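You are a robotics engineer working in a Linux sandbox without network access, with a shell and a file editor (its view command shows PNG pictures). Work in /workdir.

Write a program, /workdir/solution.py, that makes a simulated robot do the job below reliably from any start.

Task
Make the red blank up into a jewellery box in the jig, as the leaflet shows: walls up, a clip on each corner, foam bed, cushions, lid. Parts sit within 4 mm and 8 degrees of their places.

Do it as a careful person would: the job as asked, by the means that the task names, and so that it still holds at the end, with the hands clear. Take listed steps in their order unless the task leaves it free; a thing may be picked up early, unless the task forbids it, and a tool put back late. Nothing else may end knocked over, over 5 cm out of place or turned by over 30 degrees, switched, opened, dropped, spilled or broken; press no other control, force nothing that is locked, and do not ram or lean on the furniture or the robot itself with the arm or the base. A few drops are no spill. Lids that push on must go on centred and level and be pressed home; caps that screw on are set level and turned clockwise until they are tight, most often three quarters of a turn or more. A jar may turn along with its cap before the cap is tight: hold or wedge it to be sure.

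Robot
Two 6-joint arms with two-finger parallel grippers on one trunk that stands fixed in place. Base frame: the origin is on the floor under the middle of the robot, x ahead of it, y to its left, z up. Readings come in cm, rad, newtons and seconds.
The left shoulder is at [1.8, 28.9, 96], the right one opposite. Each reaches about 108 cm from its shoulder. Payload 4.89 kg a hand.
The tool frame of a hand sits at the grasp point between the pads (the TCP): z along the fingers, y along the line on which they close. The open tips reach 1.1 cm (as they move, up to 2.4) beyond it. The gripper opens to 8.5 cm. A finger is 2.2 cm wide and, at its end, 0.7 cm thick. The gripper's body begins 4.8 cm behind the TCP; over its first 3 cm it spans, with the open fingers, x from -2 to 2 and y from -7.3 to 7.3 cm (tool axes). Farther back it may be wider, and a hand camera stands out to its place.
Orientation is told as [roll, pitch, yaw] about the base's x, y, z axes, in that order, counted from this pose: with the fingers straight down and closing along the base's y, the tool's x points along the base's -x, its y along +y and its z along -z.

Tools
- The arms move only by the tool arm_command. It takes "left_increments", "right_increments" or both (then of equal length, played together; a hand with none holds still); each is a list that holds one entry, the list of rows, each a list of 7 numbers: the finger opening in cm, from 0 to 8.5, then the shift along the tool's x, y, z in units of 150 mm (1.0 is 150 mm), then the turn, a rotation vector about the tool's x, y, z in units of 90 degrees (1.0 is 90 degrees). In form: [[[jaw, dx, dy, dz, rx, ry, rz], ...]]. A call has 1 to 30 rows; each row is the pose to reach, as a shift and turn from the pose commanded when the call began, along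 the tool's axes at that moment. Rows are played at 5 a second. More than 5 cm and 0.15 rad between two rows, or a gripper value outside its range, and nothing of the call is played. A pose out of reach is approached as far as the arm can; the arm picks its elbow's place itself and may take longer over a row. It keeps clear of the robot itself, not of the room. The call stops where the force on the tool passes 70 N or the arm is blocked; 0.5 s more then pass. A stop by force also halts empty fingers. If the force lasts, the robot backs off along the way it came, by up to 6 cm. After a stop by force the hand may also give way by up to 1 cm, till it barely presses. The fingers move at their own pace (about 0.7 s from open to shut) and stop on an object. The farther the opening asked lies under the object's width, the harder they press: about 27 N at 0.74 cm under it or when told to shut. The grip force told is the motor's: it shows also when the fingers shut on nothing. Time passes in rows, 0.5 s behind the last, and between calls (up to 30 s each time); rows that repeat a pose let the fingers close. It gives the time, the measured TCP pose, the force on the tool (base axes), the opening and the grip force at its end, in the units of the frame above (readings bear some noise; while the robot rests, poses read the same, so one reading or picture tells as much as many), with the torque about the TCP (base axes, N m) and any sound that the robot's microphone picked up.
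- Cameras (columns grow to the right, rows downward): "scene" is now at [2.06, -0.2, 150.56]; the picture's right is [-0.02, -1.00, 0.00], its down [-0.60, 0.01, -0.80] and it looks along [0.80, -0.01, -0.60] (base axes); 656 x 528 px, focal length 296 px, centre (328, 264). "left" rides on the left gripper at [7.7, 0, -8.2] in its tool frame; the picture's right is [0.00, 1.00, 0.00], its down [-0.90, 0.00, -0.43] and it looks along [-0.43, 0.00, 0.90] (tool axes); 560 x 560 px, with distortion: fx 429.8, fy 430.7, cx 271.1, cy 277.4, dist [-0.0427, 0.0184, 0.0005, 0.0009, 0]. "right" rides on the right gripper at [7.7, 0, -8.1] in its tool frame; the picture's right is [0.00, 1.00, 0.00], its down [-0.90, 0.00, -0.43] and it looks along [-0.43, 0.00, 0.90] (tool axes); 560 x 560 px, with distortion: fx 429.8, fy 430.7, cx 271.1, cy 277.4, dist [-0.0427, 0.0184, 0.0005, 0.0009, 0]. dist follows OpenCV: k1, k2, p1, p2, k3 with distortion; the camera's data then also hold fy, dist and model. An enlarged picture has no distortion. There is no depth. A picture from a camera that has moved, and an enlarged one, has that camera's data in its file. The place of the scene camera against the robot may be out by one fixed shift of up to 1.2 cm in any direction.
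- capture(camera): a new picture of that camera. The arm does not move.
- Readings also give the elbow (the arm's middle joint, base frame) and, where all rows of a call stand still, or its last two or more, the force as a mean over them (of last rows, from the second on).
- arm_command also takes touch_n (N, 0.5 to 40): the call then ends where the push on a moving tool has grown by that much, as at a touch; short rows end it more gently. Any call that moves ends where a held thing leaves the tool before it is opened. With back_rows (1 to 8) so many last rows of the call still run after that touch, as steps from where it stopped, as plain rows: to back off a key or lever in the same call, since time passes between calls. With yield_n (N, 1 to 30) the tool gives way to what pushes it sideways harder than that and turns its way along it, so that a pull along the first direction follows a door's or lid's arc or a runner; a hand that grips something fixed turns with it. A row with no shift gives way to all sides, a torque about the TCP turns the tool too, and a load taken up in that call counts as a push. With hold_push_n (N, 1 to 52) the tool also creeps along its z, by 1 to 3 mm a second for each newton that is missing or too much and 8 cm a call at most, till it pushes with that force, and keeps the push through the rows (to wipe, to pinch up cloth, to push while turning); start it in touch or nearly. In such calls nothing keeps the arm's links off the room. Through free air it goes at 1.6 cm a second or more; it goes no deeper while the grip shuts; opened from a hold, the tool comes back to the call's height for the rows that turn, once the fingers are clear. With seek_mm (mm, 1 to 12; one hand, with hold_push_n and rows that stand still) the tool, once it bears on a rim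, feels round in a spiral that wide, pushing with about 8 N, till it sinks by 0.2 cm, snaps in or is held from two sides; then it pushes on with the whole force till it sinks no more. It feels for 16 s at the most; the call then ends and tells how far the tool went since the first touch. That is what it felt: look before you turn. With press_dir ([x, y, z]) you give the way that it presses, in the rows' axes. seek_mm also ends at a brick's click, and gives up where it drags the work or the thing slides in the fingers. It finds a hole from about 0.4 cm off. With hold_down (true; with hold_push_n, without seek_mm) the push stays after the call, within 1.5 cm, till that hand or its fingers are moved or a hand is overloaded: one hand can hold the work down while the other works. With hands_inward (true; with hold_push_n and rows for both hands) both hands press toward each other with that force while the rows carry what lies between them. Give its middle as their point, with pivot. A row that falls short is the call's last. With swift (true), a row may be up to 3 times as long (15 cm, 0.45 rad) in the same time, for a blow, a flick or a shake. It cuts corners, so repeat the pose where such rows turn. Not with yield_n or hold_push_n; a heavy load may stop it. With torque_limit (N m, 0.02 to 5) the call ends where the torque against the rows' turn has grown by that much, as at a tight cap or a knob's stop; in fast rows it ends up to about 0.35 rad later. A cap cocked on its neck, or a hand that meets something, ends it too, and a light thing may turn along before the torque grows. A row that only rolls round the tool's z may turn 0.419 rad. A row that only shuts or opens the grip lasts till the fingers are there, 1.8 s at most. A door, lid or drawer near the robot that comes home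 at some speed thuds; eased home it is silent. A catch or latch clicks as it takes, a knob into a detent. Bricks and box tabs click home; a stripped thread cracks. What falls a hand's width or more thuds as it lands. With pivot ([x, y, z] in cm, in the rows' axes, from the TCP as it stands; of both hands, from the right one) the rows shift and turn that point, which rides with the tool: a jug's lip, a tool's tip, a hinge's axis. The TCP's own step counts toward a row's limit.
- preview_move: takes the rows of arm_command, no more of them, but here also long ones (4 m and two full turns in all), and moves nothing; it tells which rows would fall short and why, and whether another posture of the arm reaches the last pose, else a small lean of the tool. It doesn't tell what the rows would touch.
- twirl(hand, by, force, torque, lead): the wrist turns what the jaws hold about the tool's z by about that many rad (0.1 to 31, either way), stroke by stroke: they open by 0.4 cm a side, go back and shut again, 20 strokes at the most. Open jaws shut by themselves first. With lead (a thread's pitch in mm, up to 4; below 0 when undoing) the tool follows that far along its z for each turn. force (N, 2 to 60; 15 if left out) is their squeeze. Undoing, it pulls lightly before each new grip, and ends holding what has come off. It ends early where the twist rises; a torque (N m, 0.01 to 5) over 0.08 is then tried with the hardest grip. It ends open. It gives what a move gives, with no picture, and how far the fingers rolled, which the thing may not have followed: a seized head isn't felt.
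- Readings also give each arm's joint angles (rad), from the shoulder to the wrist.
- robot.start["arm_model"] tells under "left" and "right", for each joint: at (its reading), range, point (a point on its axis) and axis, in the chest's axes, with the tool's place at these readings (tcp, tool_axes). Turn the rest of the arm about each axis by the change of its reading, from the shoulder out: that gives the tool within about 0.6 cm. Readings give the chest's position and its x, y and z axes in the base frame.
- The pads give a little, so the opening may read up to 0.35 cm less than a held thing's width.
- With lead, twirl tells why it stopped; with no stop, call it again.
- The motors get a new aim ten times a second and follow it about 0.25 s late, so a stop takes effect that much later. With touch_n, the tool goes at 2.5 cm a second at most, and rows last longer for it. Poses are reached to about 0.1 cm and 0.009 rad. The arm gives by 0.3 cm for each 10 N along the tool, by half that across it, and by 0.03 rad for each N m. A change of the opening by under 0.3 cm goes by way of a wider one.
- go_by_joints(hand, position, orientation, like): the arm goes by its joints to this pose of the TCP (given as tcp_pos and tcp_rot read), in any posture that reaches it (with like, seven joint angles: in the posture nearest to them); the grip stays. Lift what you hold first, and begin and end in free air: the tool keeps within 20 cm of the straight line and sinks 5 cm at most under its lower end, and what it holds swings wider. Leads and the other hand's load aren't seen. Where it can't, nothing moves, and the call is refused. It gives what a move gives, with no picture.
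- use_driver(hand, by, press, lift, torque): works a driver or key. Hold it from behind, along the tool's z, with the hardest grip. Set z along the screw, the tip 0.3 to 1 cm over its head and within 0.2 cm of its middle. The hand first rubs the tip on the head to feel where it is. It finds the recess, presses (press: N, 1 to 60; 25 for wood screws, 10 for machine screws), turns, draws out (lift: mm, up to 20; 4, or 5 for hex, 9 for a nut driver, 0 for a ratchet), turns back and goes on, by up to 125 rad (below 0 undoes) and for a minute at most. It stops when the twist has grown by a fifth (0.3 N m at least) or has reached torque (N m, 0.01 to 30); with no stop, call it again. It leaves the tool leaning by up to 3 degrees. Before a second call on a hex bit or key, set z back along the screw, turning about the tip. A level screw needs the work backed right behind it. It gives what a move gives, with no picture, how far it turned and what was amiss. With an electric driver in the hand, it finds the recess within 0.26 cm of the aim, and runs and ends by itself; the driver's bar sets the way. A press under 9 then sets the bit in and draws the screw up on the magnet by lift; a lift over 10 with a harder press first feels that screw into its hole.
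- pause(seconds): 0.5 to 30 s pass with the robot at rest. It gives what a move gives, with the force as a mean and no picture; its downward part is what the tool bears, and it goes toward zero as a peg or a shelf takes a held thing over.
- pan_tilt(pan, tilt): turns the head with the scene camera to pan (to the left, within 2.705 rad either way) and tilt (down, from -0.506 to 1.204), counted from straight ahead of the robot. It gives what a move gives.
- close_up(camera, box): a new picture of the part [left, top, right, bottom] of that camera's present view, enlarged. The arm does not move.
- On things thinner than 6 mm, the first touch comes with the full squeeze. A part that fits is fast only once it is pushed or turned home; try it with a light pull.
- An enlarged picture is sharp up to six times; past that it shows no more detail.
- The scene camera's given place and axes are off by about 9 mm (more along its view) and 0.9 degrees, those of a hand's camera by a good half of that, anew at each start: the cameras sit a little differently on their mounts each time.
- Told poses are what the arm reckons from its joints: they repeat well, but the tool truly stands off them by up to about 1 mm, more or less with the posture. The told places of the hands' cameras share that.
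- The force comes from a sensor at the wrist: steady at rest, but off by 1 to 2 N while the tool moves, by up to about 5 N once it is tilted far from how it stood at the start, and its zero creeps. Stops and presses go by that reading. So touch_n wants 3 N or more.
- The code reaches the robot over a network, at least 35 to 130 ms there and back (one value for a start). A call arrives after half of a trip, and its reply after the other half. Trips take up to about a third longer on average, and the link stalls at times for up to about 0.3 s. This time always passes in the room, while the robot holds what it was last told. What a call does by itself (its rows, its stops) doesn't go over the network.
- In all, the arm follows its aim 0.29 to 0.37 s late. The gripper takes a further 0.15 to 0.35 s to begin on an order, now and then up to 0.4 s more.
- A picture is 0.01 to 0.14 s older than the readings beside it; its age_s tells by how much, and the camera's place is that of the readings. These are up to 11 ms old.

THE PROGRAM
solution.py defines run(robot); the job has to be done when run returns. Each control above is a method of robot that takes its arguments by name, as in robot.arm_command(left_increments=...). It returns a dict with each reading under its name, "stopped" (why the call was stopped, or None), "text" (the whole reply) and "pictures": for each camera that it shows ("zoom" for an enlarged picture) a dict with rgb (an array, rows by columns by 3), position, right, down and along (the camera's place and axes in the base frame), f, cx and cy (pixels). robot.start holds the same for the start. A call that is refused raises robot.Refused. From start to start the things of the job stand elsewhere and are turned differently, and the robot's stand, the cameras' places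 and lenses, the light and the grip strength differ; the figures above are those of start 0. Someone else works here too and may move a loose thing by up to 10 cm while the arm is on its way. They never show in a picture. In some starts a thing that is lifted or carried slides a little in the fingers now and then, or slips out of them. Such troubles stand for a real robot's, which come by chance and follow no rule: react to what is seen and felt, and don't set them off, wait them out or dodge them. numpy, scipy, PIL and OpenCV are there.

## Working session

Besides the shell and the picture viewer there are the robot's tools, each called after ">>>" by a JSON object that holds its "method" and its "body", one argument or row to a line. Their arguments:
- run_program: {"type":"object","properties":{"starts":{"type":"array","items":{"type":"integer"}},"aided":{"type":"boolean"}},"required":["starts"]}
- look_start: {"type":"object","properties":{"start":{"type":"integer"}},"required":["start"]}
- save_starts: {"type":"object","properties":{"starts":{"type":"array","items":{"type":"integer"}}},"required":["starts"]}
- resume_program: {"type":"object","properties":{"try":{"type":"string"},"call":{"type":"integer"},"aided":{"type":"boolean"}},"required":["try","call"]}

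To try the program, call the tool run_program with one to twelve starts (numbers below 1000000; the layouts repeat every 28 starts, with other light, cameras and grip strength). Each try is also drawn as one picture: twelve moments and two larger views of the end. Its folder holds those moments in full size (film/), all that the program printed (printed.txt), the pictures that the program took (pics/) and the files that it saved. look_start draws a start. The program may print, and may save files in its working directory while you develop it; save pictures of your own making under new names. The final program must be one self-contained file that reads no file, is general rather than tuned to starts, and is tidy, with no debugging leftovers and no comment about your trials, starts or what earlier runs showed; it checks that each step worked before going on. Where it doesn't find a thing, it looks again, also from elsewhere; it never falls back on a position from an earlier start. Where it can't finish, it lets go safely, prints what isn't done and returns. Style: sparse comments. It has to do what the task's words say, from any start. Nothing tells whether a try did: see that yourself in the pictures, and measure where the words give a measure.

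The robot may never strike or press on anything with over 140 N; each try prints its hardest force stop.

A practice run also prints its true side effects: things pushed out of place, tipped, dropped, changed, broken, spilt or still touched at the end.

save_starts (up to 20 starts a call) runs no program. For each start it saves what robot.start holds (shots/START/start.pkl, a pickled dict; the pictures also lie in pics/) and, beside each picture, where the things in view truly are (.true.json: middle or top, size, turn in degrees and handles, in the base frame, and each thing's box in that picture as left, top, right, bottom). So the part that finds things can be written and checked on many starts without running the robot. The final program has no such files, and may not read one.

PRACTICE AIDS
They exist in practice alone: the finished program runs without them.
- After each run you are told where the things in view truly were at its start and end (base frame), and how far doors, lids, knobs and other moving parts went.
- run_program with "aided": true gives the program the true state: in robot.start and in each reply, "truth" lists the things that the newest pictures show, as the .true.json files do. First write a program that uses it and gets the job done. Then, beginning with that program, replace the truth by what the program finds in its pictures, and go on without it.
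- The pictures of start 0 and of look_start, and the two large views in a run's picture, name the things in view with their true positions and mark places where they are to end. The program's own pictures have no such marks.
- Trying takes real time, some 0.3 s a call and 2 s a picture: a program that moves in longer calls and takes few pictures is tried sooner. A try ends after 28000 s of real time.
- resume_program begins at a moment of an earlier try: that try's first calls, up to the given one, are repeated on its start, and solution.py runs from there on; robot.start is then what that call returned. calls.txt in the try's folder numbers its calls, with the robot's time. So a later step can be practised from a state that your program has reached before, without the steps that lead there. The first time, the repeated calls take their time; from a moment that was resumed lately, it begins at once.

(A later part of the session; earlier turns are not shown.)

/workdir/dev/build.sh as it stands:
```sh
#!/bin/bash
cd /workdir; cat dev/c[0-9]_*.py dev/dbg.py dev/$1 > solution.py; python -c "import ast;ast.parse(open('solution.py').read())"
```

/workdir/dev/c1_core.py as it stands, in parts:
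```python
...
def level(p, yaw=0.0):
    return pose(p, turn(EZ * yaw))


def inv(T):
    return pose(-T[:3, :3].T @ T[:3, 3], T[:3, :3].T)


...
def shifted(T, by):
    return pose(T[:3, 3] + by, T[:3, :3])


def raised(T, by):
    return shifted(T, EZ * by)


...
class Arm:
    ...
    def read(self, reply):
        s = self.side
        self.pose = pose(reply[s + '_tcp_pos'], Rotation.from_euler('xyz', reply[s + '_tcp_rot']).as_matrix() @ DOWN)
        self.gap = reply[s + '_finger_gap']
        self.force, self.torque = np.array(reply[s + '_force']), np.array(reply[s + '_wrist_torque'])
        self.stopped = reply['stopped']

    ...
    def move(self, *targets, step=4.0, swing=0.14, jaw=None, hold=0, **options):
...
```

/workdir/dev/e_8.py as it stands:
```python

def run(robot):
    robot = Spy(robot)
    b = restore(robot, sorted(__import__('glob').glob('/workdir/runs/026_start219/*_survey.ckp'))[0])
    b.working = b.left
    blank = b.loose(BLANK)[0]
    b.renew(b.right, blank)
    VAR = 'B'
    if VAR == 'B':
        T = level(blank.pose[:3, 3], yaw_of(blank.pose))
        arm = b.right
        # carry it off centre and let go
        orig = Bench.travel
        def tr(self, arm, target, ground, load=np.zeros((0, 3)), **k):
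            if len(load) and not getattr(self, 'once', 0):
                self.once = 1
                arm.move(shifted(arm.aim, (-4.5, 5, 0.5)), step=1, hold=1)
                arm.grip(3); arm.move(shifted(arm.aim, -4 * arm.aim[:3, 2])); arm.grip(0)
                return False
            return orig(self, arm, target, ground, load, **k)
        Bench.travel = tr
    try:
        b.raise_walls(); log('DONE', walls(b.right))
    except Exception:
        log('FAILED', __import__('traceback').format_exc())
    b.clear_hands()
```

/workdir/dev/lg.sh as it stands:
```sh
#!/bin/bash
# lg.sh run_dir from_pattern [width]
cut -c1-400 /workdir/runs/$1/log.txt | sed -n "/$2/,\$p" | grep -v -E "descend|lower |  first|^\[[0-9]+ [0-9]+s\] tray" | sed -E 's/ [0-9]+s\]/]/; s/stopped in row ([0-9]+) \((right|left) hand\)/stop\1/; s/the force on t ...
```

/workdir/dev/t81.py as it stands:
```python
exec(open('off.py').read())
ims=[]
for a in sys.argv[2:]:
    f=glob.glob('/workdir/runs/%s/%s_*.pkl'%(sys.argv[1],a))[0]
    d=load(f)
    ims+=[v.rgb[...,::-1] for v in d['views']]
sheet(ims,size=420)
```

>>> {"method": "resume_program", "body": {
  "try": "026_start219",
  "call": 105,
  "aided": true
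}}

```text
start 219: the program ran to its end; ended at 498 s after 127 calls; force stops 0; side effects: none; picture: runs/027_start219/film.png
truly, at the start (base frame, cm): red tray blank middle [84.2, 19.0, 77.1], turned -90.0 degrees; corner clip middle [84.2, -16.9, 75.2], turned 97.0 degrees; corner clip middle [88.0, -23.6, 75.2], turned -98.0 degrees; corner clip middle [75.8, -1.7, 75.2], turned -56.0 degrees; corner clip middle [86.3, -42.2, 73.8], turned 152.0 degrees; foam bed middle [84.2, -32.5, 75.2], turned -90.0 degrees; ring cushion middle [74.2, -9.0, 75.7], turned 178.0 degrees; ring cushion middle [98.6, -6.3, 76.1], turned -28.0 degrees; ribboned lid middle [83.6, 44.6, 75.9], turned 105.0 degrees; red tray blank near wall middle [77.7, 19.0, 77.1], turned to -0.0 degrees (shut 90.0, open 0.0); red tray blank left wall middle [84.2, 27.0, 77.1], turned to -0.0 degrees (shut 90.0, open 0.0); red tray blank right wall middle [84.2, 11.0, 77.1], turned to -0.0 degrees (shut 90.0, open 0.0); red tray blank far wall middle [90.7, 19.0, 77.1], turned to -0.0 degrees (shut 90.0, open 0.0); plywood board middle [84.2, 1.0, 75.0], turned -90.0 degrees; forming jig middle [86.2, -1.5, 75.7], turned -90.0 degrees
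truly, at the end (base frame, cm): red tray blank middle [86.2, -1.5, 75.3], turned -90.0 degrees; corner clip middle [84.2, -16.9, 75.2], turned 97.0 degrees; corner clip middle [88.0, -23.6, 75.2], turned -98.0 degrees; corner clip middle [75.8, -1.7, 75.2], turned -56.0 degrees; corner clip middle [86.3, -42.2, 73.8], turned 152.0 degrees; foam bed middle [84.2, -32.5, 75.2], turned -90.0 degrees; ring cushion middle [74.2, -9.0, 75.7], turned 178.0 degrees; ring cushion middle [98.6, -6.3, 76.1], turned -28.0 degrees; ribboned lid middle [83.6, 44.7, 75.9], turned 104.0 degrees; kitchen scale tare button middle [29.5, -54.0, 73.9], slid to -0.0 (shut 0.0, open 0.2); kitchen scale middle [35.0, -62.6, 72.9], turned 180.0 degrees
truly, parts that move: red tray blank near wall turns from 90 (shut) to 0 (open) degrees: -0 at the start, -0 to 90.2 on the way, 88.6 at the end; red tray blank left wall turns from 90 (shut) to 0 (open) degrees: -0 at the start, -0 to 88.9 on the way, 88.9 at the end; red tray blank right wall turns from 90 (shut) to 0 (open) degrees: -0 at the start, -0 to 85.9 on the way, 85.7 at the end; red tray blank far wall turns from 90 (shut) to 0 (open) degrees: -0 at the start, -0 to 85.3 on the way, 85.3 at the end; front right blank near short wall turns from 0 (shut) to 90 (open) degrees: 0 at the start, 0 to 0 on the way, 0 at the end; front right blank right long wall turns from 0 (shut) to 90 (open) degrees: 0 at the start, 0 to 0 on the way, 0 at the end; kitchen scale tare button slides from 0 (shut) to 2 (open) mm: -0 at the start, -0 to -0 on the way, -0 at the end; front left blank near short wall turns from 0 (shut) to 90 (open) degrees: 0 at the start, 0 to 0 on the way, 0 at the end
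```

```bash
cd /workdir/dev; ./lg.sh 027_start219 "." 200 | grep -v "press "; python3 t81.py 027_start219 $(ls ../runs/027_start219 | grep inspect | cut -c1-4 | sed -n 2,3p)
```

```text
[107]    travel 0.38 0.00
[112] inspect blank [-2.05 20.49 1.98] [[5.20 0.97 0] [0.20 0.90 8]] [ERR [-0.09 0.06 0.08] 0 -90.0]
[118] inspect blank [-2.06 20.48 1.96] [[5.16 0.97 0] [0.35 0.90 7]] [ERR [-0.07 0.07 0.05] 0 -90.0]
[118] blank [-2.05 20.49 1.93] 20.60 0.00 [[[far -0.0] [left -0.0] [near -0.0] [right -0.0]] [[[84.2 19.0 77.1] -90.0 0]]]
[118] pinch 1.28 0 5.05 1 0.44 0.44
[135] inspect blank [-9.89 25.49 2.02] [[3.93 0.97 23] [3.52 0.97 22]] [ERR [-0.04 0.07 0.07] 23 -89.0]
[135] blank [-6.43 25.39 1.35] 26.20 0.39 [[[far 0.0] [left 0.0] [near 24.1] [right -0.0]] [[[79.8 23.9 76.5] -89.0 23]]]
[135] pinch 15.37 1 -3.55 1 0.84 0.56
[138]    right [82.39 14.72 80.09] [0.71 -0.39 0.02] F [-0.1 -1.7 3.9] gap 2.45 0.4 stop6: touch
[145] inspect blank [-6.42 25.39 1.35] [[3.53 0.97 19] [-0.77 0.88 30]] [ERR [-0.08 0.07 0.24] 21 -87.0]
[145] blank [-6.86 25.89 1.42] 26.79 0.34 [[[far 0.0] [left 0.0] [near 24.1] [right -0.0]] [[[79.4 24.4 76.4] -87.0 21]]]
[145] pinch 13.32 1 3.55 1 0.84 0.56
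[161] inspect blank [0.04 -0.02 2.02] [[3.01 0.96 1] [2.94 0.96 2]] [ERR [-0.0 0.08 0.18] 0 -90.0]
[161] blank [-0.58 1.87 1.96] 1.96 0.00 W 0.4 0.8 24.1 4.8 [[[85.6 0.3 77.1] -90.0 0]]]
[164] slid [-0.5 0.5 4.6] [-0.00 0.10 0.04]
[171] inspect blank [0.0 0.0 1.96] [[2.88 0.96 1] [2.65 0.96 1]] [ERR [-0.02 0.09 0.19] 0 -90.0]
[171] blank [0.01 0.13 1.98] 0.14 0.00 W 1.4 1.5 24.1 5.9 [[[86.2 -1.4 77.1] -90.0 0]]]
[230] box 0.80 [0.02 -0.03 0.13] [-0.0 -0.0 -0.00] W 85.3 88.9 88.6 85.7 [[[86.2 -1.5 75.3] -90.0 0]]]
[231] DONE W 85.3 88.9 88.6 85.7 [[[86.2 -1.5 75.3] -90.0 0]]]
```

View /workdir/v/a.png

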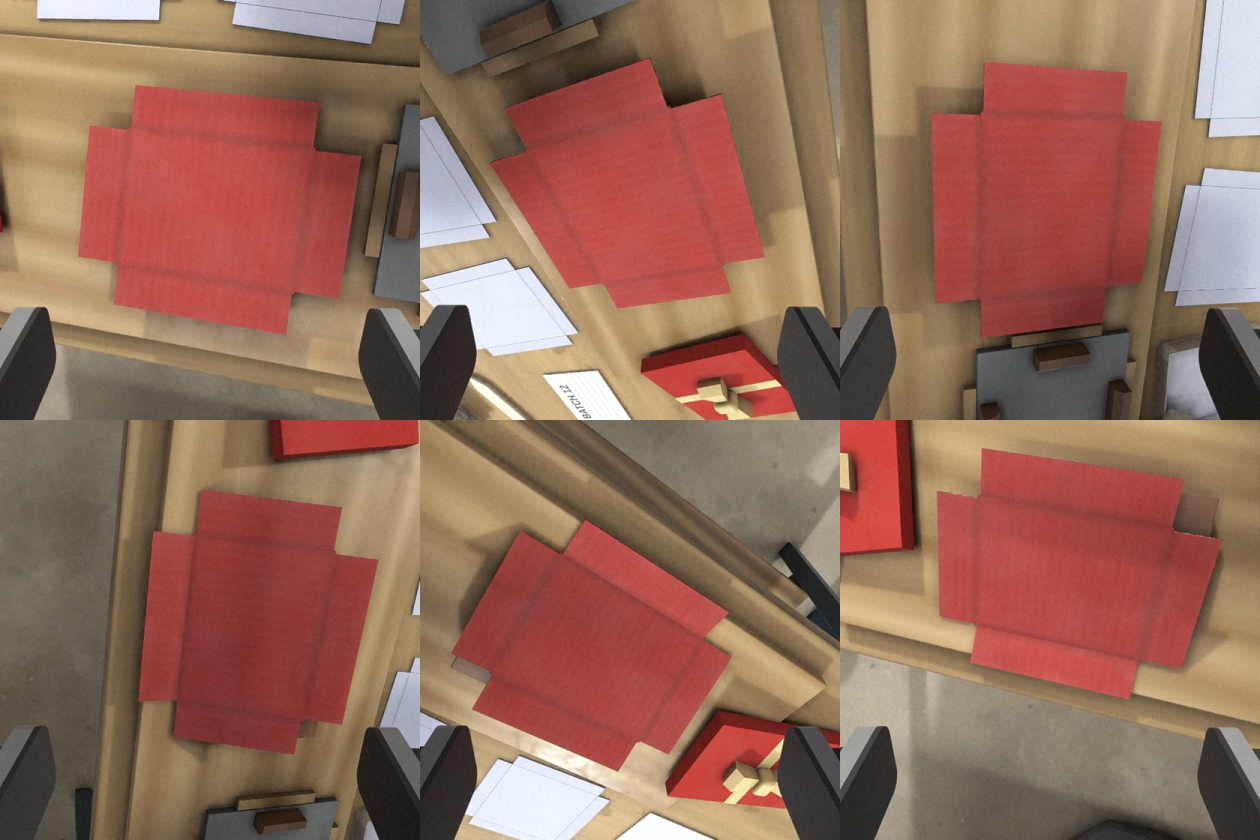

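```bash
cd /workdir/dev; python3 - <<'E'
s=open('e_8.py').read()
s=s.replace("if len(load) and not getattr(self, 'once', 0):\n                self.once = 1\n                arm.move(shifted(arm.aim, (-4.5, 5, 0.5)), step=1, hold=1)",
"if len(load) and getattr(self, 'once', 0) < 2:\n                self.once = getattr(self, 'once', 0) + 1\n                arm.move(raised(arm.aim, 1), *([shifted(arm.aim, (2, -10, 1.5))] if self.once == 1 else [self.J @ level((-1, 3.5, 0), 0.35) @ inv(self.J) @ target]), step=1, swing=0.05, hold=1)")
open('e_8.py','w').write(s)
E
./build.sh e_8.py
```

```text
(no output)
```

>>> {"method": "resume_program", "body": {
  "try": "026_start219",
  "call": 105,
  "aided": true
}}

```text
start 219: the program ran to its end; ended at 519 s after 135 calls; force stops 0; side effects: none; picture: runs/028_start219/film.png
truly, at the start (base frame, cm): red tray blank middle [84.2, 19.0, 77.1], turned -90.0 degrees; corner clip middle [84.2, -16.9, 75.2], turned 97.0 degrees; corner clip middle [88.0, -23.6, 75.2], turned -98.0 degrees; corner clip middle [75.8, -1.7, 75.2], turned -56.0 degrees; corner clip middle [86.3, -42.2, 73.8], turned 152.0 degrees; foam bed middle [84.2, -32.5, 75.2], turned -90.0 degrees; ring cushion middle [74.2, -9.0, 75.7], turned 178.0 degrees; ring cushion middle [98.6, -6.3, 76.1], turned -28.0 degrees; ribboned lid middle [83.6, 44.6, 75.9], turned 105.0 degrees; red tray blank near wall middle [77.7, 19.0, 77.1], turned to -0.0 degrees (shut 90.0, open 0.0); red tray blank left wall middle [84.2, 27.0, 77.1], turned to -0.0 degrees (shut 90.0, open 0.0); red tray blank right wall middle [84.2, 11.0, 77.1], turned to -0.0 degrees (shut 90.0, open 0.0); red tray blank far wall middle [90.7, 19.0, 77.1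], turned to -0.0 degrees (shut 90.0, open 0.0); plywood board middle [84.2, 1.0, 75.0], turned -90.0 degrees; forming jig middle [86.2, -1.5, 75.7], turned -90.0 degrees
truly, at the end (base frame, cm): red tray blank middle [86.2, -1.5, 75.3], turned -90.0 degrees; corner clip middle [84.2, -16.9, 75.2], turned 97.0 degrees; corner clip middle [88.0, -23.6, 75.2], turned -98.0 degrees; corner clip middle [75.8, -1.7, 75.2], turned -56.0 degrees; corner clip middle [86.3, -42.2, 73.8], turned 152.0 degrees; foam bed middle [84.2, -32.5, 75.2], turned -90.0 degrees; ring cushion middle [74.2, -9.0, 75.7], turned 178.0 degrees; ring cushion middle [98.6, -6.3, 76.1], turned -28.0 degrees; ribboned lid middle [83.6, 44.6, 75.9], turned 105.0 degrees; kitchen scale tare button middle [29.5, -54.0, 73.9], slid to -0.0 (shut 0.0, open 0.2); kitchen scale middle [35.0, -62.6, 72.9], turned 180.0 degrees
truly, parts that move: red tray blank near wall turns from 90 (shut) to 0 (open) degrees: -0 at the start, -0 to 90.2 on the way, 88 at the end; red tray blank left wall turns from 90 (shut) to 0 (open) degrees: -0 at the start, -0 to 89.1 on the way, 88.8 at the end; red tray blank right wall turns from 90 (shut) to 0 (open) degrees: -0 at the start, -0 to 85.8 on the way, 85.8 at the end; red tray blank far wall turns from 90 (shut) to 0 (open) degrees: -0 at the start, -0 to 85.8 on the way, 85.8 at the end; front left blank near short wall turns from 0 (shut) to 90 (open) degrees: 0 at the start, 0 to 0 on the way, 0 at the end; front left blank left long wall turns from 0 (shut) to 90 (open) degrees: 0 at the start, 0 to 0 on the way, 0 at the end; kitchen scale tare button slides from 0 (shut) to 2 (open) mm: -0 at the start, -0 to -0 on the way, -0 at the end; front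 right blank near short wall turns from 0 (shut) to 90 (open) degrees: 0 at the start, 0 to 0 on the way, 0 at the end
```

```bash
cd /workdir/dev; ./lg.sh 028_start219 "." 200 | grep -v "press "
```

```text
[107]    travel 0.37 0.00
[112] inspect blank [-2.05 20.49 1.98] [[5.18 0.97 0] [0.17 0.90 7]] [ERR [-0.07 0.08 0.09] 0 -90.0]
[118] inspect blank [-2.04 20.50 1.97] [[5.18 0.97 0] [0.38 0.90 7]] [ERR [-0.08 0.09 0.06] 0 -90.0]
[118] blank [-2.06 20.51 1.94] 20.61 0.00 [[[far -0.0] [left -0.0] [near -0.0] [right -0.0]] [[[84.2 19.0 77.1] -90.0 0]]]
[118] pinch 1.28 0 5.05 1 0.44 0.44
[135] inspect blank [-3.4 10.52 2.02] [[2.97 0.95 0] [2.65 0.96 3]] [ERR [-0.05 -0.01 0.19] 0 -89.0]
[135] blank [-0.05 10.50 1.96] 10.51 0.01 [[[far -0.0] [left 0.0] [near 23.7] [right -0.0]] [[[86.1 9.0 77.1] -89.0 0]]]
[135] pinch 1.31 0 5.05 1 0.44 0.44
[153] inspect blank [-4.43 2.26 2.02] [[3.28 0.96 0] [3.17 0.96 1]] [ERR [-0.0 0.1 0.13] 0 -66.0]
[153] blank [-2.48 3.14 1.98] 4.00 0.42 [[[far 0.0] [left 0.5] [near 24.0] [right -0.0]] [[[83.7 1.6 77.1] -66.0 0]]]
[153] pinch 1.61 0 5.05 1 0.44 0.44
[169] inspect blank [-0.05 0.04 2.02] [[3.56 0.96 0] [3.06 0.96 1]] [ERR [-0.04 0.07 0.11] 0 -90.0]
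[169] blank [-0.31 -0.00 1.98] 0.32 0.00 W 0.6 0.4 24.3 0.1 [[[85.9 -1.5 77.1] -90.0 0]]]
[172] slid [-1.2 -0.5 4.4] [-0.03 0.09 -0.02]
[179] inspect blank [0.0 0.0 1.98] [[3.15 0.96 0] [2.51 0.96 1]] [ERR [0.03 0.11 0.11] 0 -90.0]
[179] blank [-0.04 0.06 1.98] 0.09 0.00 W 0.6 1.4 24.3 1.5 [[[86.1 -1.5 77.1] -90.0 0]]]
[238] box 0.82 [0.04 -0.04 0.14] [-0.00 0.00 0.0] W 85.8 88.8 88.0 85.8 [[[86.2 -1.5 75.3] -90.0 0]]]
[239] DONE W 85.8 88.8 88.0 85.8 [[[86.2 -1.5 75.3] -90.0 0]]]
```

```bash
cd /workdir/dev; cp -r /workdir/dev /workdir/dev_backup_026 2>/dev/null; cat > final.py <<'E'
import glob,re,ast
src=''.join(open(f).read() for f in sorted(glob.glob('/workdir/dev/c[0-9]_*.py')))
out=[l for l in src.split('\n') if not re.match(r'\s*(log\(|save\(|checkpoint\(|robot = Spy|if \S+: log\(|astray =)',l)]
s='\n'.join(out); ast.parse(s)
open('/workdir/solution.py','w').write(s)
for i,l in enumerate(out,1):
    if len(l)>125: print(i,len(l),l.strip()[:110])
print(len(out),'lines')
E
python3 final.py; python3 -m pyflakes ../solution.py 2>&1 | head; python3 -m pycodestyle --version
```

```text
360 137 def clip_shape(wall=0.26, slot=0.24, roof=0.25, inner=1.12, lead=0.28, lead2=0.27, tip=0.09, bevel=0.11, long=
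411 127 return Shape([p * (s, s, 1) for s in (1, -1) for p in (block((a - wall, a), (-b, b), z), block((-a, a), (b - w
430 132 FIXTURE = Shape(JIG.pieces[:7] + [block((-13.5, 9.5), (-39, 44), (TABLE, BOARD)), block((-5.3, 1.3), (17.3, 23
674 129 for shape, T in [(fingers(view.gap), view.hand)] + [(p.shape, p.pose) for p in others if p.kind.colours == sel
858 126 x, y = self.corner[0] + np.arange(i0, i1 + 1)[:, None] * self.CELL, self.corner[1] + np.arange(j0, j1 + 1) * s
937 129 for axes, tip, area in grasps_across(solid, y, 0 * y, width, (0.9, 1.4, 2.0, 2.6), np.arange(-2.1, 2.2, 0.7), 
964 134 lows, highs = (np.array([s * np.where(inward > bite, s * y, -9).max(1) for bite in (-0.1, 0.15, 0.3, 0.45)]) f
976 135 found += [Grasp(axes * (s, s, 1), middle, high[k] - low[k], 3 + cost[k] + 6 * skew, 0.3, False, True) for s in
991 139 points = [apply(tool, wide), apply(tool, hand_points(grasp.width)), apply(between(tool, back, 0.5), wide[::3])
999 142 tips = np.array([apply(g.tool, block((-1.1, 1.1), (-g.opening / 2 - 0.7, g.opening / 2 + 0.7), (tip_reach(g.op
1175 130 J = fit(self.views, JIG, raised(J, error), [0.5, 0.3, 0.2, 0.1, 0.1], (1, 1, 0.002, 0.001, 0.001, 0.1), mount=
1339 138 return [tray for tray in self.trays if tray.shape is not TRAYS[0] and tray.shape.depth(apply(inv(tray.pose), b
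1346 146 T, agree = fit(views, tray.shape, tray.pose, [0.4, 0.3, 0.25, 0.2], (1, 1, 0.01, 0.001, 0.001, 0.1), hunt=1.5)
1366 136 options.append((grasp.cost + sum(strain(arm, T, grasp, ground) for T in (tool, shifted(tool, shifts[0]))), too
1386 133 gain = free * (crowd[tuple(cells[0, 0])] - crowd[cells[..., 0], cells[..., 1]] - 0.03 * np.linalg.norm(lines -
1450 131 best = [min((strain(arm, pinch(T @ HINGES[k], along, side, t), PINCH, ground) + t, t) for t in (0.44, 0.56, 0.
1452 132 options.append((best[0][0] + best[1][0] + apart(blank.pose, target)[1], k, along, side, best[0][1], best[1][1]
1469 132 load = apply(inv(pinch(pose(), along, side, last)) @ pose(R=turn(EX * (last - folds[k]))) @ inv(HINGES[k]), BL
1501 126 blank.pose = fit(self.views, blank.shape, blank.pose, [0.5, 0.3, 0.2, 0.1], (1, 1, 0.3, 0.005, 0.005, 0.1))[0]
1542 134 grasps, rests = grasps + rough_grasps(part.shape, part.pose, ground), rests + [(22 + 1.5 * part.moves, part.po
1551 135 best = Move(cost + extra, arm, grasp, *target[1:], grasp.cost + strain(arm, part.pose @ grasp.tool, grasp, gro
1595 135 fits = [fit(views, part.shape, T, [0.25, 0.15, 0.1, 0.06], (0.3, 0.3, 0.3, 0.1, 0.1, 0.1), screens=screens)[0]
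1669 126 return [self.J @ level((4.18 * x, 5.68 * y, FLOOR + 2.33), atan2(y, x) + 0.75 * pi) for x in (1, -1) for y in 
1739 lines
python3.13: No module named pyflakes
python3.13: No module named pycodestyle
```

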